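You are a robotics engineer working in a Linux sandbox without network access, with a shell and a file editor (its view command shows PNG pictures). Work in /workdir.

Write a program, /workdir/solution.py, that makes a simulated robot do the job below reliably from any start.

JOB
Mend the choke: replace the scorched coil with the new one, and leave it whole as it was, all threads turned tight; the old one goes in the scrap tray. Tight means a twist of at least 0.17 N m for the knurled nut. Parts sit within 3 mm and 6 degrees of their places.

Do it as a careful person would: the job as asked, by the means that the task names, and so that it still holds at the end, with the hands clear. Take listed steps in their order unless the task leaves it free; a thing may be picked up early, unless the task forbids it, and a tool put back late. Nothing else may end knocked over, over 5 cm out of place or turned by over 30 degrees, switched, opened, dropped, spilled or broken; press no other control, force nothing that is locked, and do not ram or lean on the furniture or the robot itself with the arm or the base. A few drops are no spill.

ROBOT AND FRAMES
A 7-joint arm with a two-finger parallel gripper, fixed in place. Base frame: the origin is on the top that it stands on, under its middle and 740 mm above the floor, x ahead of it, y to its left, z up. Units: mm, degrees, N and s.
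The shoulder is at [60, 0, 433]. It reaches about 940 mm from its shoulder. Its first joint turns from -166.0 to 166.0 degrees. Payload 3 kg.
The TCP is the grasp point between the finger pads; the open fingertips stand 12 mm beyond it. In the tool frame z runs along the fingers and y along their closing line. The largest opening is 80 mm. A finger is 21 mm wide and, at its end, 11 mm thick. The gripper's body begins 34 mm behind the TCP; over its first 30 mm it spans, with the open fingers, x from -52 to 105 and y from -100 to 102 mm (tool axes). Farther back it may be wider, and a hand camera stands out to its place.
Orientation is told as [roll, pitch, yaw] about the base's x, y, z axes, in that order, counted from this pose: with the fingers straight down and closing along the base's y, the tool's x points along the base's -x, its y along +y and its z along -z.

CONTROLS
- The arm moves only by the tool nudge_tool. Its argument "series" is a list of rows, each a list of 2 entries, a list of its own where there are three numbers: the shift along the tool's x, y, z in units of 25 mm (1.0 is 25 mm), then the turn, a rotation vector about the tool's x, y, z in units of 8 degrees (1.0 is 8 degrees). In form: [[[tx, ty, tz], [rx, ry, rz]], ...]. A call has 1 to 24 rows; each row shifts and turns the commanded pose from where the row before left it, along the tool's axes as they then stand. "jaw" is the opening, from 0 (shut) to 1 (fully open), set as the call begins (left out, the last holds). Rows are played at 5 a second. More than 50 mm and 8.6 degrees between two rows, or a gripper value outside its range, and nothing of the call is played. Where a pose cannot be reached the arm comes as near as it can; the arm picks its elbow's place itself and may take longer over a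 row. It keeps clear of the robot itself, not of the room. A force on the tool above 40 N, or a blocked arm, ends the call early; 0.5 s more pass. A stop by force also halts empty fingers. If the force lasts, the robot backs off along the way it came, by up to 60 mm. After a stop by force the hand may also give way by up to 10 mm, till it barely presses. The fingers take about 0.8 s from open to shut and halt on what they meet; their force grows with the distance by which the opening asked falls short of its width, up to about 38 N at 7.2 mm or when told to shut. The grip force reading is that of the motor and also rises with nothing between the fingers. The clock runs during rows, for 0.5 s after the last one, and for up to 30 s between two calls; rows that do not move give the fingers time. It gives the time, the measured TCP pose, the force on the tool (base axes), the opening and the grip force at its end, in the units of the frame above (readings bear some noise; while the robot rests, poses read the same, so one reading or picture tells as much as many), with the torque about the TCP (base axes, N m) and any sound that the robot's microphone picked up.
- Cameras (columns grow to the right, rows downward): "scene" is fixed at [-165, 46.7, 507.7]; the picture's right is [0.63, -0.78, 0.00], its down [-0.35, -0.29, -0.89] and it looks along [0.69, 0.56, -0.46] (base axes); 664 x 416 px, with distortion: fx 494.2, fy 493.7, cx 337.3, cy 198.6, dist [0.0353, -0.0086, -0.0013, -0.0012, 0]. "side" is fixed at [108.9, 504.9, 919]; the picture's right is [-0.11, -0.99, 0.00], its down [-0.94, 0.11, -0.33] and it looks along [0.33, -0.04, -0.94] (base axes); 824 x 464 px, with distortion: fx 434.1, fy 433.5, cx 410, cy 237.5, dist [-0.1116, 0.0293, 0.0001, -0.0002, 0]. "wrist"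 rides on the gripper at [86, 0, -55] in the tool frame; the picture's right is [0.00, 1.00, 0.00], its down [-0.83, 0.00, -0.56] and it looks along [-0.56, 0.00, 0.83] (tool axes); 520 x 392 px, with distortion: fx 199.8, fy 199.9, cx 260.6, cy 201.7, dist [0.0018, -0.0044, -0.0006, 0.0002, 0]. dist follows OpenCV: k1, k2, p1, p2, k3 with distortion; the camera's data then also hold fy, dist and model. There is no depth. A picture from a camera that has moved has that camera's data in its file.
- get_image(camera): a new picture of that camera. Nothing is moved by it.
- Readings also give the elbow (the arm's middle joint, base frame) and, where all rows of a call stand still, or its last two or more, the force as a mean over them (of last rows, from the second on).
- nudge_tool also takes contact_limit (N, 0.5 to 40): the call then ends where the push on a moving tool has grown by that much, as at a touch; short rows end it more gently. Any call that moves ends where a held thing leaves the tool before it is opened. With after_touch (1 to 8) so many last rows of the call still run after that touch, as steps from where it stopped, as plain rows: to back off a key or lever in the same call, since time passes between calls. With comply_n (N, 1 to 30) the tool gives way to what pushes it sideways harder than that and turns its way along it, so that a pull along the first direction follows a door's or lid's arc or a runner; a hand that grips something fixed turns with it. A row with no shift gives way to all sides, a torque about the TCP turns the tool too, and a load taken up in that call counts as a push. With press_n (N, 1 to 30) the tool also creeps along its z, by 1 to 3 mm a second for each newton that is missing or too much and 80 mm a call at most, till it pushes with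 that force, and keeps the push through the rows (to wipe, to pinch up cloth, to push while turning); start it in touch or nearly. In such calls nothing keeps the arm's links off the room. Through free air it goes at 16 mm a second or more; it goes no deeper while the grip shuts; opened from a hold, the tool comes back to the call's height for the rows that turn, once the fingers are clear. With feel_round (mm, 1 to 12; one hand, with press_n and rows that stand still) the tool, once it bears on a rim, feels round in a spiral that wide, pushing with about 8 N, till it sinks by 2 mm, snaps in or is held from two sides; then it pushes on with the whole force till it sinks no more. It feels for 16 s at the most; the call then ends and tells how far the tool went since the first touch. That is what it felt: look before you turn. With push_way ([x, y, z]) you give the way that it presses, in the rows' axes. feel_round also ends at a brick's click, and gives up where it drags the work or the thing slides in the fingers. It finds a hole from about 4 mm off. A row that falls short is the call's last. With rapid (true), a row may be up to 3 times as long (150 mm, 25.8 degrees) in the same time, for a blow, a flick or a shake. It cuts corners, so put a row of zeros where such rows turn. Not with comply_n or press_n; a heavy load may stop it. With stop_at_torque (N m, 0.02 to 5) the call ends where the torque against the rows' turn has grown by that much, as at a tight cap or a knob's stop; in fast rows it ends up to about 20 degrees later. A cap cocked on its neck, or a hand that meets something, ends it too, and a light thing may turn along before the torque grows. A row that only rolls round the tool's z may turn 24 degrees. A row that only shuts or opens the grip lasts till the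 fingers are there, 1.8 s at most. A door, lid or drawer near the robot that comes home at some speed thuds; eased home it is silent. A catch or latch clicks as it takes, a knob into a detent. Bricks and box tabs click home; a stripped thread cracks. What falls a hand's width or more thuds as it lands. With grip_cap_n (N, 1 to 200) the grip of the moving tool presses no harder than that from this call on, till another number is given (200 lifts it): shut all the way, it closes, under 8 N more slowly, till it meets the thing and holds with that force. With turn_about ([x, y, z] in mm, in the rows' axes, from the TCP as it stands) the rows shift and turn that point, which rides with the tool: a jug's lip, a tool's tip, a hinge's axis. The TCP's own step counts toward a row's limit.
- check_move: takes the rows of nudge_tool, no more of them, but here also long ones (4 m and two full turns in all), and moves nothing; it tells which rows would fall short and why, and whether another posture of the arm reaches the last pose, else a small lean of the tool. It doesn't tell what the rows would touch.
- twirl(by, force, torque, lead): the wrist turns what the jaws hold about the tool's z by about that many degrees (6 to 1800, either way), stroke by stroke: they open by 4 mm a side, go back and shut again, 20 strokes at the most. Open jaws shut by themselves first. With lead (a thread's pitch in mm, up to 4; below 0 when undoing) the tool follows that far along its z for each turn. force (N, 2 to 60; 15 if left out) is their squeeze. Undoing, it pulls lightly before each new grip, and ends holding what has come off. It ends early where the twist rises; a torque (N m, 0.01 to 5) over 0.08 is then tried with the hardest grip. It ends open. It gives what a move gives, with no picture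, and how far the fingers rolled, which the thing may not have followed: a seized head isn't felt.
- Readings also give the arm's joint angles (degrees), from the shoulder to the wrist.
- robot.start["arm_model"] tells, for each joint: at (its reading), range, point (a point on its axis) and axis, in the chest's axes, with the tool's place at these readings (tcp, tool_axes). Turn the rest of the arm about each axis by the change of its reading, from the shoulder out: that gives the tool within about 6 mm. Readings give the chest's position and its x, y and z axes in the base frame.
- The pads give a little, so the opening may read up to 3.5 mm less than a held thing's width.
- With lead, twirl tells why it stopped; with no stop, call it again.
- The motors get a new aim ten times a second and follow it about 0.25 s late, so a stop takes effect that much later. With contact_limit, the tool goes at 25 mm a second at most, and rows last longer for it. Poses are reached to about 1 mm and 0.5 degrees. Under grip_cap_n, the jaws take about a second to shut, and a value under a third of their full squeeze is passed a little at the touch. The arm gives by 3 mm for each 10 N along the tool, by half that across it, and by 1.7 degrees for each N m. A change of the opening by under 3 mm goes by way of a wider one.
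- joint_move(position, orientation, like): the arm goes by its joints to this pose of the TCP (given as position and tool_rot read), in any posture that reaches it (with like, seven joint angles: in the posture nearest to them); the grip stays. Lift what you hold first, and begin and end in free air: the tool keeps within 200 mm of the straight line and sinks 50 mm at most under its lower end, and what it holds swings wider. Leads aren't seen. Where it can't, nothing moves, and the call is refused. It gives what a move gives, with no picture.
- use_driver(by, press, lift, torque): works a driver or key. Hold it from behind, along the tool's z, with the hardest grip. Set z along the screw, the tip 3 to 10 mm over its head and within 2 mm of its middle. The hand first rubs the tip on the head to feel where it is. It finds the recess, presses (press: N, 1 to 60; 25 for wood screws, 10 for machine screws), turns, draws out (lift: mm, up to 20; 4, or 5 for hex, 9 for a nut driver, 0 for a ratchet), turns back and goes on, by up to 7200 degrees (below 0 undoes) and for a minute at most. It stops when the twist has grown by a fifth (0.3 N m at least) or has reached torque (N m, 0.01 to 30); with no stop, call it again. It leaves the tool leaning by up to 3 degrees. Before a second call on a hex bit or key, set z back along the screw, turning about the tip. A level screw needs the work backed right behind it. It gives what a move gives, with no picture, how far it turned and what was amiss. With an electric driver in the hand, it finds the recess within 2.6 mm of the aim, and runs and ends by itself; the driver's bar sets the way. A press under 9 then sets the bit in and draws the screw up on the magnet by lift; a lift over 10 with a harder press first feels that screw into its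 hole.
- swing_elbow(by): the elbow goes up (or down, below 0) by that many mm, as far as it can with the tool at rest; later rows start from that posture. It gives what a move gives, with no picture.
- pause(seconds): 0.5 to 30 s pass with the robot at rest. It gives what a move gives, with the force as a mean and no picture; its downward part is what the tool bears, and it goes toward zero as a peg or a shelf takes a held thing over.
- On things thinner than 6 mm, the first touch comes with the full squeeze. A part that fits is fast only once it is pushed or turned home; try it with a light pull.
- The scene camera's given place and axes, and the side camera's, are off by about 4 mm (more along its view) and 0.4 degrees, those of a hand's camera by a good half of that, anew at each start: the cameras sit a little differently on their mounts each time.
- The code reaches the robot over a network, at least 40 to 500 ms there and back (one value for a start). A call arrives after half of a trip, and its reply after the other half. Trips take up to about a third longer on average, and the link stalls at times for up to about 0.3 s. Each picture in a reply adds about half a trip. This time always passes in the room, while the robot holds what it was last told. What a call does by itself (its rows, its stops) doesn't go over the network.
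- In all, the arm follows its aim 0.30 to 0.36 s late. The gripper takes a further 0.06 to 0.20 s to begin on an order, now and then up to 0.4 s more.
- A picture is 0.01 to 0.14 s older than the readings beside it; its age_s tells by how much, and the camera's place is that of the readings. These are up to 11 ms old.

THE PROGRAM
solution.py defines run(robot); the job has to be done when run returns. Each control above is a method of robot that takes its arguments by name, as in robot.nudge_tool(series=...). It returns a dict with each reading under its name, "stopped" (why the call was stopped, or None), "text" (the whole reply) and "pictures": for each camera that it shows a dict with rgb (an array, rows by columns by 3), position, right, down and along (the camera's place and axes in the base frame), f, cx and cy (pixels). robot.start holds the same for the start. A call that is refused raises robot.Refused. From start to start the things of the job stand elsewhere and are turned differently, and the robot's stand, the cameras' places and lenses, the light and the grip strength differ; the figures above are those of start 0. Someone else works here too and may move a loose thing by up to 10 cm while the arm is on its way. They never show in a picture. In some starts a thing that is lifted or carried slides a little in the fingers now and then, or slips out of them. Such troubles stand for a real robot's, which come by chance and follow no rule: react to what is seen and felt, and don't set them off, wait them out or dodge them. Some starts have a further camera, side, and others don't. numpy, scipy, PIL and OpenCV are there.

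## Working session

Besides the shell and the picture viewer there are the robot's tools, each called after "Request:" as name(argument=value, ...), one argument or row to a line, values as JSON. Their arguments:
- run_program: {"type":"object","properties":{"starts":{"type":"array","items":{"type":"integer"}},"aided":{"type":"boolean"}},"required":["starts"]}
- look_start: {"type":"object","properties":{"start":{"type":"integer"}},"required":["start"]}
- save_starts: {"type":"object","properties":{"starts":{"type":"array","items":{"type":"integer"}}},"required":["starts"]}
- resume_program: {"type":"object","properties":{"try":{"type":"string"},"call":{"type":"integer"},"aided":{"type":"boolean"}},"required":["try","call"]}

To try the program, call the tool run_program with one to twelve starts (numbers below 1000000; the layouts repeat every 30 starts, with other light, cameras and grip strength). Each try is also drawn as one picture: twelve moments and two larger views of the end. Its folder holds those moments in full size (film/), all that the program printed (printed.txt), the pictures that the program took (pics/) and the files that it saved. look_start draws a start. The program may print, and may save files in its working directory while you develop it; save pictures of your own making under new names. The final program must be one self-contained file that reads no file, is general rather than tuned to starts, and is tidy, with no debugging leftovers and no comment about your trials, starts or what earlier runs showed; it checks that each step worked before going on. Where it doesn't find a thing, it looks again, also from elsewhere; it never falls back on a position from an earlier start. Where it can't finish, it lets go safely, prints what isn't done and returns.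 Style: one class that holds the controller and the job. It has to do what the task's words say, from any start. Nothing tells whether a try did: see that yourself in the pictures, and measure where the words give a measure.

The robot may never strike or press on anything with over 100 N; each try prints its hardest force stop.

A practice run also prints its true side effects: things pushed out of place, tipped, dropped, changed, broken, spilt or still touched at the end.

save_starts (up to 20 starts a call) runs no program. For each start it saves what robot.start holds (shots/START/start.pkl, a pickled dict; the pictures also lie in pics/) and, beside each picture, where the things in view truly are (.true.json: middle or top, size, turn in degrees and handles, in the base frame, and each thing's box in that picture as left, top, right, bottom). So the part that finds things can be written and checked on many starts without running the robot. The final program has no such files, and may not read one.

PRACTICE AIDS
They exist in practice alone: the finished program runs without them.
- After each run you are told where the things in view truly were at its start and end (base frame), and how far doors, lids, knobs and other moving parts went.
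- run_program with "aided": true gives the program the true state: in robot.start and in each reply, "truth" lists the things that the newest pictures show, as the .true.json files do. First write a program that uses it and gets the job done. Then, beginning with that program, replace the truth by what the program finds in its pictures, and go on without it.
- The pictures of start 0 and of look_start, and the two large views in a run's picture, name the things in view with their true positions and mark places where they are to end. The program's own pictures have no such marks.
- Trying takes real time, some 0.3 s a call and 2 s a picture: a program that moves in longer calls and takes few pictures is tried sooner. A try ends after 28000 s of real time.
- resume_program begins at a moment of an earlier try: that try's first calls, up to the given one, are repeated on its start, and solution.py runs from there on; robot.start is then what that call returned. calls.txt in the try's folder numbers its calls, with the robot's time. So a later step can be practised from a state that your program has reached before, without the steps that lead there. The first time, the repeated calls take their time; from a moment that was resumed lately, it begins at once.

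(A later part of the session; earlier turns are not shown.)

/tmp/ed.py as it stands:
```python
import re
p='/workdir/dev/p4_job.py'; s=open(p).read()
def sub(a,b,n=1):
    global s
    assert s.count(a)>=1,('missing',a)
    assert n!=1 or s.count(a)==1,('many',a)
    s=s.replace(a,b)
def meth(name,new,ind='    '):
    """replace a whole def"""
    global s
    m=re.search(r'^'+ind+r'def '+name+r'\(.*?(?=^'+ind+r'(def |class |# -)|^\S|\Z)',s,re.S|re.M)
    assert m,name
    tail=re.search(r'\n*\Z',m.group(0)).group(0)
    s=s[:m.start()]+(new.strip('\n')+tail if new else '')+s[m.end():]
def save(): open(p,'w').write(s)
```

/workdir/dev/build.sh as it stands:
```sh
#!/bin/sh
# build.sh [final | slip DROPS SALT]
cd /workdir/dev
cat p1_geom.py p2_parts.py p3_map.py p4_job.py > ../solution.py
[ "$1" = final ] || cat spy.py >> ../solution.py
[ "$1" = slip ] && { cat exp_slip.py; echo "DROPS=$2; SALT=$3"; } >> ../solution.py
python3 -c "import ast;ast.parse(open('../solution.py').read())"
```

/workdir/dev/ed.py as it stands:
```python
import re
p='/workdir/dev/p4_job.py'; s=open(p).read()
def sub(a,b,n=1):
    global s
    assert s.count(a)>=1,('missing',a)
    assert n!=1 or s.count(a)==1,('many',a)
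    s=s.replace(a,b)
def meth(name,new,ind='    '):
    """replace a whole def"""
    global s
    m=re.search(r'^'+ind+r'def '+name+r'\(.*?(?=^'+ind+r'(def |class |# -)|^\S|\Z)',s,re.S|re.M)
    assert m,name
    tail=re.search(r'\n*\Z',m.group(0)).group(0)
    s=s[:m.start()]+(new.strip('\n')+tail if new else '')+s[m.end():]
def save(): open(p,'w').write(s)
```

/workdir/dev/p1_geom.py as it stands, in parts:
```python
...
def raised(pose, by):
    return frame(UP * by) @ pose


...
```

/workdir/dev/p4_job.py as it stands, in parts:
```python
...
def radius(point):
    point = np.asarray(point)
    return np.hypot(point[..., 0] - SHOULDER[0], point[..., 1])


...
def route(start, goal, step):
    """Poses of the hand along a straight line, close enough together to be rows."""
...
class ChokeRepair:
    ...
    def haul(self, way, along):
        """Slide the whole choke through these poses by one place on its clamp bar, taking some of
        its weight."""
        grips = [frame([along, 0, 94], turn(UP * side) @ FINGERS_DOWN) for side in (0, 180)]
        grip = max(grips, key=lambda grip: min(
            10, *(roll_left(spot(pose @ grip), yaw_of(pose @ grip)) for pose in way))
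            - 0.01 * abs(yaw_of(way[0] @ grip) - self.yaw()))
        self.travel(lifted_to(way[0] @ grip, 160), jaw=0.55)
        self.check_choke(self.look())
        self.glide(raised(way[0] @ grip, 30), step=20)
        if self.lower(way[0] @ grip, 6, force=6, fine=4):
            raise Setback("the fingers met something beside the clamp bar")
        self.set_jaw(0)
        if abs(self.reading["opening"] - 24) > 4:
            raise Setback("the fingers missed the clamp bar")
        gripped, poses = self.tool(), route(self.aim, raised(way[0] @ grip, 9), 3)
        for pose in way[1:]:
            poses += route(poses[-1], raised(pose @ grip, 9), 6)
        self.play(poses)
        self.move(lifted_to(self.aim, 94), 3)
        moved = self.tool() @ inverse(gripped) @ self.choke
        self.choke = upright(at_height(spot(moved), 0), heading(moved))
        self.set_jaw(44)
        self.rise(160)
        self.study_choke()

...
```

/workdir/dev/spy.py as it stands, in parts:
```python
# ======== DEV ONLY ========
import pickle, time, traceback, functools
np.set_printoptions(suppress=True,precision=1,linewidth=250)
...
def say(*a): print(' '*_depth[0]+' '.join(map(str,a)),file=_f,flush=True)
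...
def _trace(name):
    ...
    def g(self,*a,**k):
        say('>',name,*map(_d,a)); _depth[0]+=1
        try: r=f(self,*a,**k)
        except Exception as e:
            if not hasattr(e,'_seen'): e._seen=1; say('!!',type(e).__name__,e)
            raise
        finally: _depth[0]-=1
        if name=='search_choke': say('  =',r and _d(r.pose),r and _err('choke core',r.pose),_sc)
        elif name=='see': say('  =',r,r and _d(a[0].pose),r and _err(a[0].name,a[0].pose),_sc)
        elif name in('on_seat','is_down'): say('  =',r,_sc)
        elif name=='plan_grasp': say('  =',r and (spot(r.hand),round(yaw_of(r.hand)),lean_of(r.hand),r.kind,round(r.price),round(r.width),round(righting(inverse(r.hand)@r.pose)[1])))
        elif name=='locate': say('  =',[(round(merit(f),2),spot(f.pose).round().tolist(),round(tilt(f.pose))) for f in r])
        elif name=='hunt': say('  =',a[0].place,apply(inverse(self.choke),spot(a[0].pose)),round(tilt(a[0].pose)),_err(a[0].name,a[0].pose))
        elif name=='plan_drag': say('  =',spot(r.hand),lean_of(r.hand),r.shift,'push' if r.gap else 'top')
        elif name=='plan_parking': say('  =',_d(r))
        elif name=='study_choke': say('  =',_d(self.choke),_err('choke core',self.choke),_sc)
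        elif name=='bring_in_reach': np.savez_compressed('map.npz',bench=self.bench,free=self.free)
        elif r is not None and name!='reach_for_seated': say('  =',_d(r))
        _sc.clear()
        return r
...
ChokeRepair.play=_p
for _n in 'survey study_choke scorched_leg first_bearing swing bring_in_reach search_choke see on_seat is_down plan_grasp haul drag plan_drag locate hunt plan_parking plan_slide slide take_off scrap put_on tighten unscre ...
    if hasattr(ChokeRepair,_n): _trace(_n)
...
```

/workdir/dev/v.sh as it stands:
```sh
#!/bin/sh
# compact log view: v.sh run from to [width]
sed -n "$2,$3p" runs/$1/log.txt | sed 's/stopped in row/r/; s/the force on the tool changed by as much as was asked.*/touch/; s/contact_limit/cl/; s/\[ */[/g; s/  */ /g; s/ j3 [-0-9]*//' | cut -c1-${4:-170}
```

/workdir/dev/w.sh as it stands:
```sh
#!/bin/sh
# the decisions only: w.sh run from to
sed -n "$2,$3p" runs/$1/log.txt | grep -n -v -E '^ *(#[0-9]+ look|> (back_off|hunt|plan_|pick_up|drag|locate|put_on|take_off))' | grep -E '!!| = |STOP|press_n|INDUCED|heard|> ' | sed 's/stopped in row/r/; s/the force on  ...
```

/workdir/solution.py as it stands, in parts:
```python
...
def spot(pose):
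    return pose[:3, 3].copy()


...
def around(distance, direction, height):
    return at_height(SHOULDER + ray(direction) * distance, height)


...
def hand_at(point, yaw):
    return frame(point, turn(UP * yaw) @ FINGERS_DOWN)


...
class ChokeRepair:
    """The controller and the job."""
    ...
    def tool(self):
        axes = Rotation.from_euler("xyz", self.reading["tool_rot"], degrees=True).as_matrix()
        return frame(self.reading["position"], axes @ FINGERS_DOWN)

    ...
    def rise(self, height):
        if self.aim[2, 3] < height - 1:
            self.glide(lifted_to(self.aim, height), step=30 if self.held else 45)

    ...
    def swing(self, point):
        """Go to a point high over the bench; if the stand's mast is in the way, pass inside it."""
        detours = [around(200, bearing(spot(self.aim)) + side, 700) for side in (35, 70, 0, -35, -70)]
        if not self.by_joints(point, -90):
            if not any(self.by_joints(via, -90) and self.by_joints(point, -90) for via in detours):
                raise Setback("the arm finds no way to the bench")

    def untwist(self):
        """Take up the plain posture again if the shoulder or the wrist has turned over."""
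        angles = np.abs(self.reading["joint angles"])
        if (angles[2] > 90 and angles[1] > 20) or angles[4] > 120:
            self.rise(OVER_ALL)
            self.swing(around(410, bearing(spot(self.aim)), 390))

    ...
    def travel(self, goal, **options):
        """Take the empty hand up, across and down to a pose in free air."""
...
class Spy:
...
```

Request:
run_program(
  starts=[29],
  aided=true,
)

```text
start 29: the program ran to its end; ended at 72 s after 40 calls; force stops 0; side effects: none; picture: runs/026_start29/film.png
truly, at the start (base frame, mm): choke core middle [627.0, 400.0, 57.0], turned -155.0 degrees; red choke coil middle [682.0, 425.0, 39.0], turned -155.0 degrees; spacer ring middle [682.0, 425.0, 62.0], turned -155.0 degrees; new coil middle [346.0, 424.0, 17.0], turned -174.0 degrees; spacer ring middle [627.0, 400.0, 62.0], turned -155.0 degrees; blue choke coil middle [573.0, 375.0, 39.0], turned -155.0 degrees; spacer ring middle [573.0, 375.0, 62.0], turned -155.0 degrees; iron yoke middle [627.0, 400.0, 74.0], turned -155.0 degrees; insulating bar middle [627.0, 400.0, 86.0], turned -155.0 degrees; clamp bar middle [627.0, 400.0, 96.0], turned -155.0 degrees; knurled nut middle [720.0, 442.0, 111.0], turned -155.0 degrees; knurled nut middle [535.0, 357.0, 111.0], turned -155.0 degrees; scorched coil middle [627.0, 400.0, 39.0], turned -155.0 degrees; scrap tray top [488.0, 188.0, 4.0], turned -96.0 degrees; scrap tray middle [488.0, 188.0, 15.0], turned -96.0 degrees; parts bin middle [520.0, -95.0, 45.0], turned -135.0 degrees
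truly, at the end (base frame, mm): choke core middle [627.0, 400.0, 57.0], turned -155.0 degrees; red choke coil middle [682.0, 425.0, 39.0], turned -155.0 degrees; spacer ring middle [682.0, 425.0, 62.0], turned -155.0 degrees; new coil middle [346.0, 424.0, 17.0], turned -174.0 degrees; spacer ring middle [627.0, 400.0, 62.0], turned -155.0 degrees; blue choke coil middle [573.0, 375.0, 39.0], turned -155.0 degrees; spacer ring middle [573.0, 375.0, 62.0], turned -155.0 degrees; iron yoke middle [627.0, 400.0, 74.0], turned -155.0 degrees; insulating bar middle [627.0, 400.0, 86.0], turned -155.0 degrees; clamp bar middle [627.0, 400.0, 96.0], turned -155.0 degrees; knurled nut middle [720.0, 442.0, 111.0], turned -155.0 degrees; knurled nut middle [535.0, 357.0, 111.0], turned -155.0 degrees; scorched coil middle [627.0, 400.0, 39.0], turned -155.0 degrees; scrap tray top [488.0, 188.0, 4.0], turned -96.0 degrees; scrap tray middle [488.0, 188.0, 15.0], turned -96.0 degrees; leaflet middle [818.0, 154.0, 133.0], turned -135.0 degrees
swung [448. 163. 200.] 50 [107.2, 39.5, -75.6, 146.7, 64.9, 43.1, -71.8] 664.4 9.8
a [450. 164. 329.] 50 [128.3, 42.9, -106.2, 145.7, 49.2, 60.2, -63.3] 682.6 11.2
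b [271. 428. 327.] 60 [156.1, 42.0, -95.9, 135.8, 49.4, 61.1, -31.5] 674.0 14.5
d [465. 308. 202.] -20 [106.2, 43.1, -66.5, 130.9, 59.0, 46.9, 17.9] 640.3 18.1
e [518. 528. 202.] 150 [76.0, 48.5, -33.3, 89.1, 31.3, 52.1, -117.9] 589.9 22.5
UNTWISTED [518. 528. 202.] 150 [76.0, 48.5, -33.3, 89.1, 31.3, 52.1, -117.9] 589.9 22.5
swung [449. 156. 197.] 50 [108.5, 46.4, -77.5, 146.4, 70.6, 48.8, -75.6] 636.2 28.2
a [448. 158. 330.] 50 [126.0, 48.6, -105.6, 145.6, 53.4, 64.5, -66.9] 658.8 29.5
b [272. 432. 330.] 60 [155.7, 41.5, -95.6, 135.0, 48.6, 60.9, -30.5] 675.0 32.2
d [465. 311. 197.] -20 [106.0, 44.4, -66.0, 130.4, 60.7, 47.2, 17.3] 633.5 35.8
e [701. 101. 205.] 0 [57.8, 54.9, -57.6, 100.8, 54.9, 57.3, -22.0] 577.7 39.0
UNTWISTED [701. 101. 205.] 0 [57.8, 54.9, -57.6, 100.8, 54.9, 57.3, -22.0] 577.7 39.0
swung [448. 160. 199.] 50 [109.4, 46.7, -77.8, 146.4, 70.4, 49.0, -74.6] 637.1 43.7
a [448. 162. 329.] 50 [126.4, 48.6, -105.2, 145.5, 53.5, 64.1, -66.1] 655.4 45.0
b [274. 428. 334.] 60 [156.1, 41.5, -96.7, 135.2, 48.5, 61.6, -31.2] 678.7 48.6
d [459. 308. 200.] -20 [106.1, 41.7, -65.7, 131.9, 58.8, 45.8, 17.9] 646.0 52.0
e [341. 210. 199.] 200 [75.6, -2.0, -40.0, 165.0, -4.8, 16.5, -159.7] 750.7 56.6
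UNTWISTED [341. 210. 199.] 200 [75.6, -2.0, -40.0, 165.0, -4.8, 16.5, -159.7] 750.7 56.6
swung [450. 161. 200.] 50 [107.0, 39.9, -75.6, 146.7, 65.1, 43.1, -72.2] 663.8 62.2
a [450. 160. 329.] 50 [127.6, 43.9, -106.0, 145.8, 49.8, 60.6, -64.3] 677.4 63.5
b [273. 431. 332.] 60 [155.3, 42.8, -96.1, 134.7, 49.8, 62.4, -31.7] 671.5 66.8
d [464. 314. 205.] -20 [106.4, 42.9, -66.6, 130.5, 58.8, 47.1, 18.6] 641.6 70.2
e [602. 368. 198.] 20 [79.9, 53.9, -54.0, 99.3, 52.2, 55.8, -15.3] 580.3 71.9
UNTWISTED [602. 368. 198.] 20 [79.9, 53.9, -54.0, 99.3, 52.2, 55.8, -15.3] 580.3 71.9
```

```bash
cd /workdir && python3 - <<'E'
exec(open('dev/ed.py').read())
sub('''        angles = np.abs(self.reading["joint angles"])
        if (angles[2] > 90 and angles[1] > 20) or angles[4] > 120:''','''        angles = self.reading["joint angles"]
        if (angles[1] < -10 and abs(angles[2]) > 80) or abs(angles[4]) > 120:''')
save()
E
cat > dev/exp_flip.py <<'E'

def run(robot):
    global _f
    _f=open('log.txt','w')
    j=_job[0]=ChokeRepair(Spy(robot))
    def J(t): print(t,np.round(spot(j.tool())),round(j.yaw()),j.reading['joint angles'],j.reading['elbow'][2],j.reading['clock'])
    un=j.untwist; j.untwist=lambda:None
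    j.rise(390); j.swing(around(410,30,390))
    for k,(sgn,last,yaw) in enumerate([(1,[520,530,200],150),(-1,[700,100,200],0),(1,[340,210,200],200),(1,[600,370,200],20)]):
        try:
            j.travel(hand_at(np.array([400,200,390.]),30.))
            j.reading=robot.joint_move(position=[400,200,390],orientation=[0,0,30],like=[30-sgn*130,-5,sgn*130,140,0,45,0]); j.aim=j.tool(); J('forced')
            j.travel(hand_at(np.array([465,310,200.]),-20.));J('d')
            j.travel(hand_at(np.array(last,float),yaw));J('e')
        except Setback as e: J(str(e))
        except robot.Refused as e: J(str(e))
        try: un(); J('UNTWISTED')
        except Setback as e: J(str(e))
E
dev/build.sh; cat dev/exp_flip.py >> solution.py
```

```text
(no output)
```

Request:
run_program(
  starts=[29],
  aided=true,
)

```text
start 29: the program ran to its end; ended at 76 s after 34 calls; force stops 0; side effects: none; picture: runs/027_start29/film.png
truly, at the start (base frame, mm): choke core middle [627.0, 400.0, 57.0], turned -155.0 degrees; red choke coil middle [682.0, 425.0, 39.0], turned -155.0 degrees; spacer ring middle [682.0, 425.0, 62.0], turned -155.0 degrees; new coil middle [346.0, 424.0, 17.0], turned -174.0 degrees; spacer ring middle [627.0, 400.0, 62.0], turned -155.0 degrees; blue choke coil middle [573.0, 375.0, 39.0], turned -155.0 degrees; spacer ring middle [573.0, 375.0, 62.0], turned -155.0 degrees; iron yoke middle [627.0, 400.0, 74.0], turned -155.0 degrees; insulating bar middle [627.0, 400.0, 86.0], turned -155.0 degrees; clamp bar middle [627.0, 400.0, 96.0], turned -155.0 degrees; knurled nut middle [720.0, 442.0, 111.0], turned -155.0 degrees; knurled nut middle [535.0, 357.0, 111.0], turned -155.0 degrees; scorched coil middle [627.0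, 400.0, 39.0], turned -155.0 degrees; scrap tray top [488.0, 188.0, 4.0], turned -96.0 degrees; scrap tray middle [488.0, 188.0, 15.0], turned -96.0 degrees; parts bin middle [520.0, -95.0, 45.0], turned -135.0 degrees
truly, at the end (base frame, mm): choke core middle [627.0, 400.0, 57.0], turned -155.0 degrees; red choke coil middle [682.0, 425.0, 39.0], turned -155.0 degrees; spacer ring middle [682.0, 425.0, 62.0], turned -155.0 degrees; new coil middle [346.0, 424.0, 17.0], turned -174.0 degrees; spacer ring middle [627.0, 400.0, 62.0], turned -155.0 degrees; blue choke coil middle [573.0, 375.0, 39.0], turned -155.0 degrees; spacer ring middle [573.0, 375.0, 62.0], turned -155.0 degrees; iron yoke middle [627.0, 400.0, 74.0], turned -155.0 degrees; insulating bar middle [627.0, 400.0, 86.0], turned -155.0 degrees; clamp bar middle [627.0, 400.0, 96.0], turned -155.0 degrees; knurled nut middle [720.0, 442.0, 111.0], turned -155.0 degrees; knurled nut middle [535.0, 357.0, 111.0], turned -155.0 degrees; scorched coil middle [627.0, 400.0, 39.0], turned -155.0 degrees; scrap tray top [488.0, 188.0, 4.0], turned -96.0 degrees; scrap tray middle [488.0, 188.0, 15.0], turned -96.0 degrees
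forced [400. 200. 390.] 30 [-92.0, 40.6, 125.8, 147.5, -35.7, 64.4, 28.8] 704.4 11.4
d [464. 309. 200.] -20 [-94.8, -24.8, 135.3, 134.2, 33.6, 31.8, 34.1] 695.2 14.9
e [522. 532. 200.] 150 [-101.7, -51.3, 142.9, 87.1, 35.5, 53.8, -119.9] 576.8 19.2
UNTWISTED [328. 310. 390.] -41 [44.7, -21.1, 4.2, 147.3, 2.0, 53.8, 88.3] 755.5 26.2
forced [400. 200. 390.] 30 [152.5, 41.1, -125.4, 147.5, 36.3, 64.6, -28.3] 701.7 33.4
d [466. 307. 198.] -20 [107.8, 47.7, -68.5, 130.4, 63.8, 50.2, 15.4] 622.8 36.7
e [702. 102. 203.] 0 [59.7, 58.1, -60.7, 100.3, 58.4, 59.4, -23.2] 564.4 39.8
UNTWISTED [702. 102. 203.] 0 [59.7, 58.1, -60.7, 100.3, 58.4, 59.4, -23.2] 564.4 39.8
forced [400. 200. 389.] 30 [-92.5, 40.3, 126.2, 147.7, -35.7, 64.0, 29.0] 707.0 50.4
d [464. 313. 203.] -20 [-94.3, -24.8, 134.8, 133.5, 33.5, 33.1, 34.2] 695.5 53.7
e [340. 206. 198.] 200 [-100.4, 2.1, 135.5, 165.4, -4.6, 16.1, -160.6] 752.6 58.2
UNTWISTED [340. 206. 198.] 200 [-100.4, 2.1, 135.5, 165.4, -4.6, 16.1, -160.6] 752.6 58.2
forced [400. 200. 390.] 30 [-103.3, 33.4, 135.4, 148.8, -26.8, 59.1, 21.5] 729.0 64.5
d [459. 308. 200.] -20 [-102.8, -21.4, 143.1, 135.4, 26.0, 29.8, 39.2] 704.5 67.8
e [601. 370. 199.] 20 [-113.0, -43.4, 143.3, 101.0, 34.2, 47.4, -6.4] 620.2 69.5
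UNTWISTED [398. 232. 390.] -55 [29.0, -21.1, 5.3, 147.3, 2.2, 53.7, 88.2] 757.8 75.7
```

```bash
cd /workdir && dev/v.sh 024_start9 80 90 190 | grep -v look; echo; dev/w.sh 024_start9 520 640 150 | tail -42; echo; dev/w.sh 024_start14 385 440 150
```

```text
 #52 97s n7 [666. 499.7 94.1] 115.2 e [0.2 -0.1 0.1] [0.1 0. 0.1] F [0.3 -0.5 -0.3] T-0.02 op 43.9 cl=6 
 #53 98s n2 [666. 499.8 93.9] 115.2 e [0.2 -0. -0.1] [0.1 0. 0.1] F [0.3 0.2 0.2] T-0.02 op 23.5 jaw=0.00 
 #54 100s n5 [665. 499.1 94.1] 114.9 e [2.2 -11.2 -8.9] [-0.6 0.9 -0.3] F [-0.6 -18.3 -8.1] T0.16 op 23.5 
 #55 101s n1 [665. 499.2 94.1] 114.9 e [0. 0.1 0.1] [0. -0. -0.] F [0.6 -18.5 -9. ] T0.17 op 23.5 
 #56 103s n2 [665.1 499. 94. ] 114.9 e [0.1 -0.1 0. ] [0. -0. -0.] F [-0. -0.3 -0.1] T-0.03 op 43.5 jaw=0.55 
 #57 105s n2 [661.8 511.4 168.4] 114.9 e [-3.2 12.3 8.4] [0.7 -0.6 -0. ] F [0.1 -0.3 0.5] T0.01 op 43.5 
 !! InterruptedError the arm was stopped on its way
> back_off
 #58 106s n2 [662.2 511.2 168.9] 114.9 e [0.4 -0.2 0.5] [-0. 0. 0.5] F [0.1 -0. -0.1] T0.01 op 57.4 jaw=0.72 
> bring_in_reach
 > plan_slide

25: = False []
28: #339 931s n11 [602.7 493.8 101.3] 111.3 e [-0.6 0.6 3.1] F [1.7 3.7 -5.2] T-0.19 op 25.8 cl=2 STOP r 11: touch
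29: > is_down
30: = False []
34: #343 941s n11 [603.5 493.1 101.9] 112.0 e [0.2 -0.1 3.7] F [0.5 1.1 -3.6] T-0.05 op 25.8 cl=2 STOP r 10: touch
35: > is_down
36: = False []
39: #346 949s n11 [602.6 494.1 100.5] 111.2 e [-0.7 0.9 2.3] F [0.5 0.8 -4.8] T0.04 op 25.8 cl=2 STOP r 11: touch
40: > is_down
41: = False []
44: #349 957s n11 [603. 494.6 100.8] 111.6 e [0. 0.5 2.6] F [-0.7 0.2 -3.9] T0.02 op 25.8 cl=2 STOP r 11: touch
45: > is_down
46: = False []
49: #352 966s n11 [603.8 492.7 102.2] 111.2 e [0.1 0.5 4. ] F [0.2 -0.1 -3.6] T0.01 op 25.8 cl=2 STOP r 10: touch
50: > is_down
51: = False []
54: #355 974s n11 [602.9 493.2 102. ] 111.5 e [0.5 0.4 3.8] F [-1.2 1.6 -3.2] T0.02 op 25.8 cl=2 STOP r 10: touch
55: > is_down
56: = False []
59: #358 982s n11 [604.6 493.6 102.1] 111.0 e [0.4 0.1 3.9] F [0.3 -1.2 -2.2] T0.01 op 25.8 cl=2 STOP r 10: touch
60: > is_down
61: = False []
63: > set_aside
65: #361 993s n16 [462.1 490.4 14.1] 52.8 e [2. 0.2 7.9] F [0.1 0. -3.3] T-0.01 op 25.8 cl=3.00 STOP r 15: touch
67: > study_choke
71: > search_choke [view] [603.4 493. 0. ] 200
72: = <[602.6 492.5 0. ] 111.4> ERR [-0.4 -0.5 -0.5] yaw 0.4 tilt 0 [(0.61, 1356), (0.61, 1356), (0.37, 1358), (0.38, 1358), (0.27, 1359)]
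81: = <[603.5 492.9 0. ] 111.3> ERR [0.5 -0.1 -0.5] yaw 0.3 tilt 0 [(0.61, 3038)]
82: !! the iron yoke does not go over its posts
88: = (array([462. , 490.2, 14. ]), 53, array([0., 0., -0.]), 'usual', 0, 26, 0)
93: > see iron yoke [view] [462. 490.2 0. ] 130
94: = True <[461. 489.9 0. ] 52.5> ERR [0. 0.9 0. ] yaw -0.5 tilt 0 [(0.55, 159), '58/60/59', (0.31, 160), '116/44/36', (0.28, 209), '83/88/84', (0.55
98: > insert
101: #384 1056s n11 [603.1 492.7 99.5] 111.3 e [-0.4 -0. 1.2] F [0.4 1. -4.2] T-0.04 op 25.8 cl=2 STOP r 11: touch
102: #385 1060s n11 [603.9 492.7 81.4] 111.3 e [0.4 -0. 8.1] F [-1.2 -0.8 -1.7] T-0.05 op 25.8 cl=6 STOP r 10: touch
103: > is_down
104: = True []
108: > on_seat iron yoke [view]
109: = True [(0.72, 151), '53/54/54']
113: = (array([380.6, 238.9, 13.5]), 111, array([0., 0., 0.]), 'usual', 0, 22, 0)
117: > see insulating bar [view] [380.6 238.9 0. ] 130
118: = True <[380.6 238.9 0. ] 110.7> ERR [-0.4 -0.1 0. ] yaw -0.3 tilt 0 [(0.76, 154), '85/51/32', (0.55, 154), '89/54/35', (0.53, 153), '82/49/30', 

4: > see insulating bar [view] [488.6 284. 0. ] 130
5: = True <[488.3 284.1 0. ] 48.9> ERR [0.3 0.1 -0. ] yaw -0.1 tilt 0 [(0.73, 154), '77/46/25', (0.55, 154), '77/46/25', (0.52, 152), '72/44/24', (0.4
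9: > insert
13: #256 573s n12 [559.6 436.5 100.4] 41.2 e [0.1 0.7 3.4] F [0.1 -1.5 0.4] T-0.06 op 21.0 cl=2 STOP r 11: touch
14: > is_down
16: = False [(0.36, 122), (0.65, 119)]
20: #261 581s n7 [559.9 436.1 94.3] 40.8 e [0.4 0.3 8.3] F [-0.4 0.3 0.3] T-0.04 op 21.0 cl=6 STOP r 5: touch
21: > is_down
22: = True []
26: > on_seat insulating bar [view]
27: = False [(0.53, 154), '82/50/28']
28: !! the insulating bar is not on its seat
47: = [(0.51, [560.0, 436.0, 81.0], 2), (0.3, [537.0, 415.0, 81.0], 2), (0.24, [419.0, 335.0, 50.0], 109)]
48: = seat [0.6 -0.4 81.6] 2 ERR [-0. -0.1 0.6] yaw -0.0 tilt 0
52: = (array([357.3, 110.2, 13.5]), -4, array([0., 0., -0.]), 'usual', 0, 24, 0)
```

```bash
cd /workdir && dev/v.sh 024_start8 343 402 170 | grep -v look | grep -v -E 'jaw=1 *$| op 80| op 79'; echo; dev/v.sh 024_start7 455 500 170 | grep -v look| grep -v -E 'jaw=1 *$| op 80| op 79'
```

```text
 = True [(0.87, 84), '141/140/114']
> put_on iron yoke
 > pick_up iron yoke
 > plan_grasp iron yoke
 = (array([471.1, 400.7, 14. ]), 117, array([0., 0., 0.]), 'usual', 20, 26, 0)
 #223 588s n3 [600.9 452.8 160.3] 117.1 e [0.7 0.1 1. ] [-0.4 0. 0.4] F [0.3 0.2 0.4] T-0.05 op 46.4 
 #224 590s n4 [471. 399.1 147.1] 117.1 e [-0.1 -1.6 2.1] [-0. -0.1 0.1] F [0.3 0.9 -0.2] T0.01 op 39.7 jaw=0.50 
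 #225 592s n2 [472.1 399.1 99.7] 117.1 e [1. -1.6 0.7] [-0.1 0. 0.1] F [0.9 -0.5 0.1] T-0.04 op 39.7 jaw=0.50 
 > see iron yoke [view] [471.1 400.7 0. ] 130
 = True <[471.2 401.2 0. ] 117.1> ERR [0.2 1.2 -0. ] yaw 0.1 tilt 0 [(0.67, 159), '56/60/60', (0.44, 160), '57/61/61', (0.67, 159), '56/60/60']
 #227 597s n19 [471.2 400.9 25.8] 117.2 e [-0. -0.3 11.8] [-0.1 0. 0.1] F [-1.1 0.3 1.2] T0.02 op 39.6 cl=5 STOP r 17: touch
 !! InterruptedError the fingers came down on something at the iron yoke
> back_off
 #228 599s n2 [469.8 400.4 25.9] 117.2 e [-1.4 -0.5 0.1] [0. 0. 0.] F [-0.2 0. 0.3] T-0.01 op 53.6 jaw=0.67 
 #229 601s n4 [470.7 400.7 163.5] 117.2 e [-0.5 -0.2 -1.5] [-0. 0. 0.1] F [0.2 0.4 -0.5] T0.00 op 53.6 
> put_on iron yoke
 > hunt iron yoke
 #230 602s n1 [470.6 401. 164.6] 117.3 e [-0.2 0.3 -0.4] [-0. -0. -0.1] F [-0.3 -0.7 -0.2] T0.02 op 53.6 
 #231 604s n5 [470.3 401.1 166.6] 229.3 e [-0.4 0.2 1.8] [-0.2 -0.3 0.1] F [0. -0.3 0.2] T-0.03 op 53.6 
 > locate iron yoke [view,view,view,view] [471.2 401.2 7. ] 140
 = [(0.66, [489.0, 435.0, 0.0], 1), (0.49, [559.0, 439.0, 16.0], 83), (0.42, [465.0, 545.0, 21.0], 119)]
 > see clamp bar [view,view,view,view] [300.9 290.3 0. ] 50
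 = True <[300.6 289.8 0. ] 87.0> ERR [-0.4 -0.2 -0. ] yaw -0.0 tilt 0 [(0.74, 859), '142/145/135', (0.58, 864), '143/147/137', (0.62, 842), '142/144/135', (0.25, 862), '1
 > see insulating bar [view,view,view,view] [460.3 549.9 0. ] 50
 = True <[460.3 550.7 0. ] 39.6> ERR [0.3 0.7 -0. ] yaw -0.4 tilt 0 [(0.84, 729), '167/108/70', (0.63, 719), '168/108/70', (0.64, 732), '167/106/69', (0.55, 738), '166/10
 > see scrap tray [view,view,view,view] [445.3 249. 0. ] 50
 = True <[445.9 253. 0. ] 71.2> ERR [1.9 -1. -0. ] yaw -0.8 tilt 0 [(0.36, 1093), '60/35/20', (0.34, 1107), '59/35/23', (0.28, 1074), '70/40/26', (0.23, 1130), '68/30/20'
 = bench [6.2 113.1 0. ] 0 ERR [0.2 -0.4 0. ] yaw 0.4 tilt 0
 > pick_up iron yoke
 > plan_grasp iron yoke
 > plan_parking iron yoke <[21.4 0. 45.5] 180.0> [466.7 476.2 17.1] [118.40]
 = <[410. 390. 0.] 43.4>
 = (array([466.7, 476.2, 17.1]), 118, array([0., 45., 0.]), 'square', 77, 26, 0)
 #244 652s n6 [468.2 476.7 145.2] 118.4 e [1.5 0.5 0.2] [-0. 0.1 0. ] F [0.3 -0.2 -0.1] T0.00 op 39.8 jaw=0.50 
 #245 654s n2 [466.9 476.4 102.1] 118.4 e [0.2 0.2 0. ] [-0. 0.1 0.1] F [0.5 -0.5 1.1] T0.00 op 39.8 jaw=0.50 
 > see iron yoke [view] [489.2 434.6 0. ] 130
 = True <[489.4 434.8 0. ] 118.4> ERR [0.4 -0.2 -0. ] yaw 0.4 tilt 0 [(0.61, 150), '155/158/156', (0.39, 150), '155/159/157', (0.39, 150), '142/146/145', (0.61, 150), '15
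 #247 660s n19 [466.9 476.2 16.9] 118.4 e [-0. -0.1 -0.2] [-0.1 0.1 0. ] F [0.7 0.3 -0.2] T0.03 op 39.8 cl=5 
 #248 662s n2 [466.8 476.2 16.9] 118.4 e [-0.1 -0.1 -0.2] [-0.1 0.1 0. ] F [-0.2 0.2 0.1] T0.04 op 25.8 jaw=0.00 
 #249 664s n5 [467. 476.5 41.1] 118.4 e [0.1 0.2 -1. ] [-0.1 0.1 0.1] F [0.3 0. -3.8] T0.01 op 25.8 cl=15 
 > set_aside
 #250 667s n11 [444.5 423.3 58.7] 43.4 e [0.2 0.9 -0.2] [0.2 -0.4 -0.1] F [-0.5 -0.4 -3.8] T0.01 op 25.8 
 #251 671s n16 [444.1 422.7 17. ] 43.3 e [-0.2 0.3 8.1] [-0.2 0.4 -0.1] F [0. 0.6 -3.2] T0.00 op 25.8 cl=3.00 STOP r 14: touch
 #252 672s n2 [444. 422.8 17.1] 43.3 e [-0.1 0.1 0.1] [-0.2 -0.4 0. ] F [0.2 -0. -0.3] T-0.01 op 39.8 jaw=0.50 
 !! InterruptedError the iron yoke needs a new grip
> back_off

 > on_seat spacer ring [view]
 = True [(0.87, 106), '112/114/95']
> put_on iron yoke
 > pick_up iron yoke
 > plan_grasp iron yoke
 = (array([559.2, 70.8, 14. ]), 40, array([0., 0., -0.]), 'usual', 0, 26, 0)
 #282 663s n5 [558.7 70.3 144.3] 40.0 e [-0.5 -0.5 -0.7] [0.1 -0.2 0.1] F [0.8 0.8 0.4] T0.03 op 39.8 jaw=0.50 
 #283 665s n2 [557.1 70.1 97.9] 40.0 e [-2.1 -0.7 -1.1] [0.2 -0.1 0. ] F [-0.2 -0.4 0.1] T-0.01 op 39.8 jaw=0.50 
 > see iron yoke [view] [559.2 70.8 0. ] 130
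 = True <[559.3 70.7 0. ] 39.9> ERR [0.3 0.7 0. ] yaw -0.1 tilt 0 [(0.69, 159), '56/64/66', (0.13, 133), '68/82/84', (0.69, 159), '56/64/66']
 #285 674s n20 [558. 71.3 25.8] 40.0 e [-1.3 0.6 11.8] [0.1 -0.2 0.1] F [-0.3 0.2 0.4] T0.01 op 39.8 cl=5 STOP r 18: touch
 !! InterruptedError the fingers came down on something at the iron yoke
> back_off
 #286 677s n2 [558. 71.2 25.9] 40.0 e [0. -0.1 0.1] [0.1 0.1 0. ] F [-0.1 0.2 0.4] T0.00 op 53.6 jaw=0.67 
 #287 680s n4 [558.8 71.5 164.4] 40.0 e [0.8 0.2 -0.6] [0. 0.3 0. ] F [0.9 0.5 0.2] T0.00 op 53.6 
> put_on iron yoke
 > hunt iron yoke
 #288 682s n5 [558.1 71.7 165.5] -77.0 e [-0.5 0.2 1. ] [-0. -0.1 -0.4] F [-0.8 0.2 0.8] T0.02 op 53.6 
 > locate iron yoke [view,view,view,view] [559.3 70.7 7. ] 140
 = [(0.67, [642.0, 102.0, -0.0], 0), (0.44, [636.0, -9.0, 16.0], 81), (0.35, [662.0, -12.0, 4.0], 26)]
 > locate iron yoke [view,view,view,view] [641.9 102.4 6.5] 30
 = [(0.59, [642.0, 102.0, -0.0], 1), (0.38, [666.0, 122.0, 0.0], 1), (0.21, [659.0, 81.0, 7.0], 6)]
 = bench [70.2 125.7 0. ] 0 ERR [-0.5 0.3 -0. ] yaw 0.2 tilt 0
```

```bash
cd /workdir && python3 - <<'E'
exec(open('dev/ed.py').read())
sub('''        gripped, poses = self.tool(), route(self.aim, raised(way[0] @ grip, 9), 3)
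        for pose in way[1:]:
            poses += route(poses[-1], raised(pose @ grip, 9), 6)
''','''        lift = 11 if radius(spot(way[-1] @ grip)) > radius(spot(self.aim)) else 9
        gripped, poses = self.tool(), route(self.aim, raised(way[0] @ grip, 9), 3)
        for pose in way[1:]:
            poses += route(poses[-1], raised(pose @ grip, lift), 6)
''')
sub('''taking some of
        its weight."""''','''taking some of
        its weight; a little more on the way out, where the arm sags as it pushes."""''')
save()
p='/workdir/dev/spy.py'; s=open(p).read()
sub('''        finally: _depth[0]-=1
''','''        finally:
            _depth[0]-=1; m=resource.getrusage(0).ru_maxrss//1024
            if m>_mem[0]+25: _mem[0]=m; say('MEM',m,name)
''')
sub('import pickle, time,','import resource; _mem=[0]\nimport pickle, time,')
sub("back_off let_go'","back_off let_go plan_layout'")
save()
E
dev/build.sh; sed -n 1,400p dev/p1_geom.py
```

```text
"""Mend the line choke: take it apart, swap the scorched coil for the new one, build it up again.

Lengths are in mm, angles in degrees, forces in N and twists in N m.  A pose is a 4 x 4 matrix
from a thing's own frame (origin in the middle of its foot, x along it, z up) to the base frame.
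"""
import re
from contextlib import suppress
from functools import cache
from itertools import product
from types import SimpleNamespace as Record

import cv2
import numpy as np
from scipy.ndimage import maximum_filter1d
from scipy.spatial.transform import Rotation

# ------------------------------------------------------------------------------------ geometry

UP = np.array([0.0, 0.0, 1.0])


def wrap(angle, period=360):
    return (angle + period / 2) % period - period / 2


def ray(angle):
    angle = np.radians(angle)
    return np.stack([np.cos(angle), np.sin(angle), np.zeros_like(angle)], axis=-1)


def at_height(point, height):
    return np.array([point[0], point[1], height], float)


def apart(a, b):
    return float(np.hypot(a[0] - b[0], a[1] - b[1]))


def turn(vector):
    return Rotation.from_rotvec(vector, degrees=True).as_matrix()


def turn_between(axes, other):
    return Rotation.from_matrix(axes.T @ other).as_rotvec(degrees=True)


def frame(position, axes=np.eye(3)):
    pose = np.eye(4)
    pose[:3, :3], pose[:3, 3] = axes, position
    return pose


def upright(position, yaw=0.0):
    return frame(position, turn(UP * yaw))


def nudged(pose, step):
    return pose @ frame(step[:3], turn(step[3:]))


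def step_between(pose, other):
    return np.r_[apply(inverse(pose), spot(other)), turn_between(pose[:3, :3], other[:3, :3])]


def raised(pose, by):
    return frame(UP * by) @ pose


def lifted_to(pose, height):
    return raised(pose, height - pose[2, 3])


def pivoted(pose, point, vector):
    """A pose turned about one of its own points, by a rotation vector in its own axes."""
    return pose @ frame(point, turn(vector)) @ frame(-np.asarray(point, float))


def apply(pose, points):
    return np.asarray(points, float) @ pose[:3, :3].T + pose[:3, 3]


def spot(pose):
    return pose[:3, 3].copy()


def heading(pose):
    return float(np.degrees(np.arctan2(pose[1, 0], pose[0, 0])))


def tilt(pose):
    return float(np.degrees(np.arccos(np.clip(pose[2, 2], -1, 1))))


def inverse(pose):
    return frame(-pose[:3, :3].T @ pose[:3, 3], pose[:3, :3].T)


# -------------------------------------------------------------------------------------- shapes

def line(start, end, spacing=3.0):
    """Samples along an edge, each a point followed by the edge's direction."""
    start, end = np.array(start, float), np.array(end, float)
    length = np.linalg.norm(end - start)
    count = max(1, round(length / spacing))
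    points = start + np.outer((np.arange(count) + 0.5) / count, end - start)
    return np.hstack([points, np.tile((end - start) / length, (count, 1))])


def circle(diameter, x, z):
    angles = np.linspace(0, 360, 4 * max(4, round(diameter / 3)), endpoint=False)
    return np.hstack([ray(angles) * diameter / 2 + [x, 0, z], ray(angles + 90)])


def loop(outline, z):
    return np.vstack([line([*a, z], [*b, z]) for a, b in zip(outline, np.roll(outline, -1, 0))])


def rectangle(length, width, corner=0.0):
    """An outline, anticlockwise, with its corners cut off or not."""
    x, y = length / 2, width / 2
    half = [[x, corner - y], [x, y - corner], [x - corner, y], [corner - x, y]]
    half = np.array(half if corner else half[:2])
    return np.vstack([half, -half])


def prism(outline, low, high, edges, round_about=None, hollow=0):
    """A convex solid: the planes that bound it, for hiding things, and its edges."""
    sides = np.roll(outline, -1, 0) - outline
    normals = np.c_[sides[:, 1], -sides[:, 0]] / np.linalg.norm(sides, axis=1)[:, None]
    planes = np.c_[normals, np.zeros(len(normals)), (normals * outline).sum(1)]
    planes = np.vstack([planes, [0, 0, 1, high], [0, 0, -1, -low]])
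    return Record(planes=planes, edges=np.vstack(edges), low=low, high=high, round=round_about,
                  hollow=hollow)


def block(length, width, low, high, corner=0.0, holes=(0, 0), rim=0, hollow=0):
    outline = rectangle(length, width, corner)
    edges = [loop(outline, high), loop(outline, low)]
    offset, diameter = holes
    if diameter:
        edges += [circle(diameter, x, high) for x in (-offset, offset)]
    if rim:
        edges.append(loop(rectangle(length - 2 * rim, width - 2 * rim, corner), high))
    return prism(outline, low, high, edges, hollow=hollow)


def drum(diameter, low, high, x=0.0, bore=0.0):
    outline = ray(np.arange(0, 360, 22.5))[:, :2] * diameter / 2 + [x, 0]
    edges = [circle(diameter, x, high), circle(diameter, x, low)]
    if bore:
        edges += [circle(bore, x, high), circle(bore, x, low)]
    return prism(outline, low, high, edges, (x, diameter / 2))


def flanks(solid, eye):
    """The two upright lines that bound a round solid as seen from the eye."""
    x, radius = solid.round
    distance = apart(eye, (x, 0))
    if distance < radius * 1.2:
        return []
    facing = np.degrees(np.arctan2(eye[1], eye[0] - x))
    spread = np.degrees(np.arccos(radius / distance))
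    feet = ray(facing + np.array([-spread, spread])) * radius + [x, 0, 0]
    return [line(foot + UP * solid.low, foot + UP * solid.high) for foot in feet]


def hidden(points, eye, body):
    """Which points have a solid of the body between them and the eye, all in the body's frame."""
    result = np.zeros(len(points), bool)
    for pose, solid in body:
        normals = solid.planes[:, :3] @ pose[:3, :3].T
        room = solid.planes[:, 3] - 0.4 - (points - pose[:3, 3]) @ normals.T
        rate = (eye - points) @ normals.T
        reach = room / np.where(np.abs(rate) < 1e-9, 1e-9, rate)
        enter = np.where(rate < 0, reach, 0).max(1)
        leave = np.where(rate >= 0, reach, 1).min(1)
        result |= enter < leave
    return result


def outline_from(body, eye, others=()):
    """The edge samples of a body, a list of (pose, solid), that the eye can see."""
    samples = []
    for pose, solid in body:
        own = [solid.edges] + (flanks(solid, apply(inverse(pose), eye)) if solid.round else [])
        own = np.vstack(own)
        samples.append(np.hstack([apply(pose, own[:, :3]), own[:, 3:] @ pose[:3, :3].T]))
    samples = np.vstack(samples)
    return samples[~hidden(samples[:, :3], eye, [*body, *others])]


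def placed(solids, pose=np.eye(4)):
    return [(pose, solid) for solid in solids]


# ------------------------------------------------------------------------------------ pictures

def view_of(picture):
    axes = np.array([picture["right"], picture["down"], picture["along"]], float).T
    rgb = np.asarray(picture["rgb"], np.float32)
    return Record(
        camera=frame(picture["position"], Rotation.from_matrix(axes).as_matrix()),
        image=cv2.GaussianBlur(rgb, (0, 0), 0.6),
        clear=cv2.erode(np.ones(rgb.shape[:2], np.uint8), np.ones((7, 7), np.uint8),
                        borderValue=0),
        focal=np.array([picture["f"], picture.get("fy", picture["f"])]),
        centre=np.array([picture["cx"], picture["cy"]]),
        dist=list(picture.get("dist", [0, 0, 0, 0])),
    )


def pixels(view, local):
    """Pixels of points in the camera's frame; those behind or far beside it fall outside."""
    depth = np.maximum(local[..., 2], 1e-3)
    x, y = np.clip(local[..., 0] / depth, -1.9, 1.9), np.clip(local[..., 1] / depth, -1.9, 1.9)
    k1, k2, p1, p2 = view.dist[:4]
    square = x * x + y * y
    gain = np.maximum(1 + k1 * square + k2 * square * square, 0.8)
    bent = np.stack([x * gain + 2 * p1 * x * y + p2 * (square + 2 * x * x),
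                     y * gain + 2 * p2 * x * y + p1 * (square + 2 * y * y)], axis=-1)
    return np.where(local[..., 2:] > 1, bent * view.focal + view.centre, -99.0)


def project(view, points):
    return pixels(view, apply(inverse(view.camera), points))


def sample(image, where, blend=cv2.INTER_LINEAR, border=cv2.BORDER_REPLICATE):
    if not where.size:
        return np.zeros(where.shape[:-1] + image.shape[2:], image.dtype)
    grid = np.asarray(where, np.float32).reshape(len(where), -1, 2)
    values = cv2.remap(image, grid, None, blend, borderMode=border)
    return values.reshape(where.shape[:-1] + image.shape[2:])


def in_sight(view, where):
    return sample(view.clear, where, cv2.INTER_NEAREST, cv2.BORDER_CONSTANT) > 0


def mask_hand(view, tool, opening):
    """Blank the fingers and the gripper's body in a picture of the wrist camera."""
    gap = opening / 2
    slabs = [((-12, 12), (gap - 1, gap + 15), (-12, 13)), ((-13, 13), (gap, gap + 31), (-36, -10))]
    for xs, ys, zs in slabs:
        for side in (-1, 1):
            corners = apply(tool, [(x, side * y, z) for x in xs for y in ys for z in zs])
            hull = cv2.convexHull(project(view, corners).round().astype(np.int32))
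            cv2.fillConvexPoly(view.clear, hull, 0)
    view.clear[int(project(view, apply(tool, [(0, 0, -26)]))[0, 1]):] = 0


def edges_across(view, where, across, span):
    """The four plainest edges within span pixels across each expected one: how far off they
    lie, and how plain they are from 0 to 1."""
    steps = np.arange(-span - 1, span + 1.01, 0.5)
    along = across[:, ::-1] * [1, -1]
    track = where[:, None] + steps[:, None] * across[:, None]
    profile = sum(sample(view.image, track + shift * along[:, None], cv2.INTER_CUBIC)
                  for shift in (-1, 0, 1)) / 3
    slope = np.linalg.norm(profile[:, 2:] - profile[:, :-2], axis=2)
    before, middle, after = slope[:, :-2], slope[:, 1:-1], slope[:, 2:]
    contrast = (middle / (profile[:, 2:-2].mean(2) + 25)) ** 2
    plain = np.where((middle >= before) & (middle > after), contrast / (contrast + 0.004), 0)
    between = 0.5 * (after - before) / np.maximum(2 * middle - before - after, 1e-6)
    offset = steps[2:-2] + 0.5 * np.clip(between, -0.5, 0.5)
    best = np.argsort(-plain, axis=1)[:, :4]
    return np.take_along_axis(offset, best, 1), np.take_along_axis(plain, best, 1)


def edge_terms(view, camera, body, pose, others, span):
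    """For each edge sample in sight: four offsets, their plainness, and how a step of the body
    (six numbers) or of the camera (six more) would move the sample across its edge."""
    local = inverse(camera) @ pose
    samples = outline_from(body, spot(inverse(local)), [(inverse(pose) @ p, s) for p, s in others])
    points, seen = samples[:, :3], apply(local, samples[:, :3])
    where = pixels(view, seen)
    along = pixels(view, apply(local, points + 0.1 * samples[:, 3:])) - where
    length = np.linalg.norm(along, axis=1)
    keep = (length > 1e-3) & in_sight(view, where)
    if not keep.any():
        return np.zeros((0, 20))
    points, seen, where = points[keep], seen[keep], where[keep]
    across = along[keep, ::-1] * [1, -1] / length[keep, None]
    pull = np.stack([((pixels(view, seen + 0.01 * axis) - where) * across).sum(1) / 0.01
                     for axis in np.eye(3)], axis=1)
    own = pull @ local[:3, :3]
    return np.hstack([*edges_across(view, where, across, span), own,
                      np.radians(np.cross(points, own)), -pull, -np.radians(np.cross(seen, pull))])


def fit(views, body, pose, slack, others=(), mount_slack=(0,) * 6, spans=(8, 4, 2.5)):
    """Lay a body's edges on those in the pictures.  slack says how far each of the six parts of
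    its pose may give, mount_slack the same for the camera's seat.  The score is the share of
    the edges in sight that were found where they belong."""
    scale = np.array([*slack, *mount_slack], float)
    total = np.zeros(12)
    for span in spans:
        terms = np.vstack([edge_terms(view, nudged(view.camera, total[6:]), body,
                                      nudged(pose, total[:6]), others, span) for view in views])
        if len(terms) < 12:
            return Record(pose=pose, mount=np.zeros(6), score=0.0, count=0)
        offset, plain, effect = terms[:, :4], terms[:, 4:8], terms[:, 8:] * scale
        step = np.zeros(12)
        for blur in np.geomspace(span / 2, max(span / 6, 0.6), 12):
            match = plain * np.exp(-0.5 * ((offset - (effect @ step)[:, None]) / blur) ** 2)
            share = match / (match.sum(1, keepdims=True) + 0.3)
            normal = effect.T @ (effect * share.sum(1, keepdims=True)) + np.eye(12)
            step = np.linalg.solve(normal, effect.T @ (share * offset).sum(1) - total / (scale + 1e-9))
        total += step * scale
    return Record(pose=nudged(pose, total[:6]), mount=total[6:],
                  score=float(match.max(1).mean()), count=len(terms))


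def merit(found):
    """A fit's score, discounted where little of the body shows."""
    return found.score * found.count / (found.count + 100)


def plan_grid(centre, reach, cell):
    """Points of the table's plane round a centre; rows run along y and columns along x."""
    steps = np.arange(-round(reach / cell), round(reach / cell) + 1) * cell
    x, y = np.meshgrid(centre[0] + steps, centre[1] + steps)
    return np.stack([x, y, np.zeros_like(x)], axis=-1)


def edge_maps(views, grid, ways, tint):
    """How plainly the pictures show an edge of each direction at each point of a level grid.
    Busy areas count for less, and only edges beside a colour that passes the tint's test."""
    maps = np.zeros((len(ways),) + grid.shape[:2], np.float32)
    looks = np.zeros(grid.shape[:2], np.float32)
    for view in views:
        where = project(view, grid)
        flat, seen = sample(view.image, where), in_sight(view, where)
        wanted = seen * cv2.dilate(np.uint8(tint(*flat.transpose(2, 0, 1))), np.ones((3, 3)))
        level = cv2.blur(flat.mean(2), (3, 3)) + 25
        dx, dy = (cv2.Sobel(flat, cv2.CV_32F, *order, scale=1 / 8) / level[..., None]
                  for order in ((1, 0), (0, 1)))
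        xx, xy, yy = (dx * dx).sum(2), (dx * dy).sum(2), (dy * dy).sum(2)
        sight = np.float32(grid - spot(view.camera))
        for index, way in enumerate(np.float32(ways)):
            x, y = (way[i] - way[2] * sight[..., i] / sight[..., 2] for i in (0, 1))
            share = (y * y * xx - 2 * x * y * xy + x * x * yy) / (x * x + y * y + 0.001)
            share = (share / (xx + yy + 0.002)) ** 3
            maps[index] += (cv2.GaussianBlur(share, (0, 0), 0.7) - 0.7 * cv2.blur(share, (15, 15))) * wanted
        looks += seen
    return maps / (looks + 0.3)


def candidates(views, body, attitudes, centre, reach, cell, count, tint=lambda r, g, b: r >= 0,
               limits=None):
    """The poses within reach of a centre where the edges of a body's upper side show best.  An
    attitude is a pose about the origin and the yaws to try it with.  limits is a plan of the least and
    the greatest height of the body's foot; without it, the body stands on the bench."""
    outlines = []
    for rest, yaws in attitudes:
        samples = outline_from([(rest @ pose, solid) for pose, solid in body], UP * 1e5)
        samples = samples[np.abs(samples[:, 5]) < 0.8]
        samples = samples[::1 + len(samples) // 80]
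        for spin in (upright(UP * 0, yaw) for yaw in yaws):
            outlines.append((spin @ rest, apply(spin, samples[:, :3]), apply(spin, samples[:, 3:])))
    ways = ray(np.arange(0, 180, 22.5))
    if any(np.abs(tangents[:, 2]).max() > 0.4 for _, _, tangents in outlines):
        ways = np.vstack([ways, 0.8 * ray(np.arange(0, 360, 30)) + 0.6 * UP])
    rim = int(max(np.abs(points[:, :2]).max() for _, points, _ in outlines) / cell) + 2
    grid = plan_grid(centre, reach + rim * cell, cell)
    inner = grid[rim:-rim, rim:-rim]
    maps_at = cache(lambda level: edge_maps(views, grid + UP * level * cell, ways, tint))
    span = np.zeros(inner.shape[:2] + (2,)) if limits is None else look_up(limits, inner)
    found = []
    for height in range(0, int(span.max()) + 1, 5):
        allowed = (span[..., 0] <= height) & (height <= span[..., 1])
        left, top, columns, rows = cv2.boundingRect(allowed.astype(np.uint8))
        for rest, points, tangents in outlines * bool(rows):
            score = np.where(allowed, 0, np.float32(-np.inf))[top:top + rows, left:left + columns].copy()
            shifts = ((points + UP * height) / cell).round().astype(int) + [rim + left, rim + top, 0]
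            for (x, y, z), way in zip(shifts.tolist(), np.abs(tangents @ ways.T).argmax(1)):
                score += maps_at(z)[way, y:y + rows, x:x + columns]
            for _ in range(max(3, count // len(outlines))):
                _, best, _, (x, y) = cv2.minMaxLoc(score)
                found.append((best / len(points), frame(inner[top + y, left + x] + UP * height) @ rest))
                cv2.circle(score, (x, y), int(12 / cell), -np.inf, -1)
    poses = []
    for score, pose in sorted(found, key=lambda entry: -entry[0])[:2000]:
        if len(poses) < count and score > 0 and all(
                np.linalg.norm(spot(pose) - spot(other)) > 12 or pose[:3, 2] @ other[:3, 2] < 0.85
                for other in poses):
            poses.append(pose)
    return poses


def colour_at(views, points):
    """The middling colour of these points, over the pictures that show them."""
    colours = [sample(v.image, where)[in_sight(v, where)]
               for v in views for where in [project(v, points)]]
    colours = np.vstack(colours)
    return np.median(colours, axis=0) if len(colours) else np.zeros(3)
```

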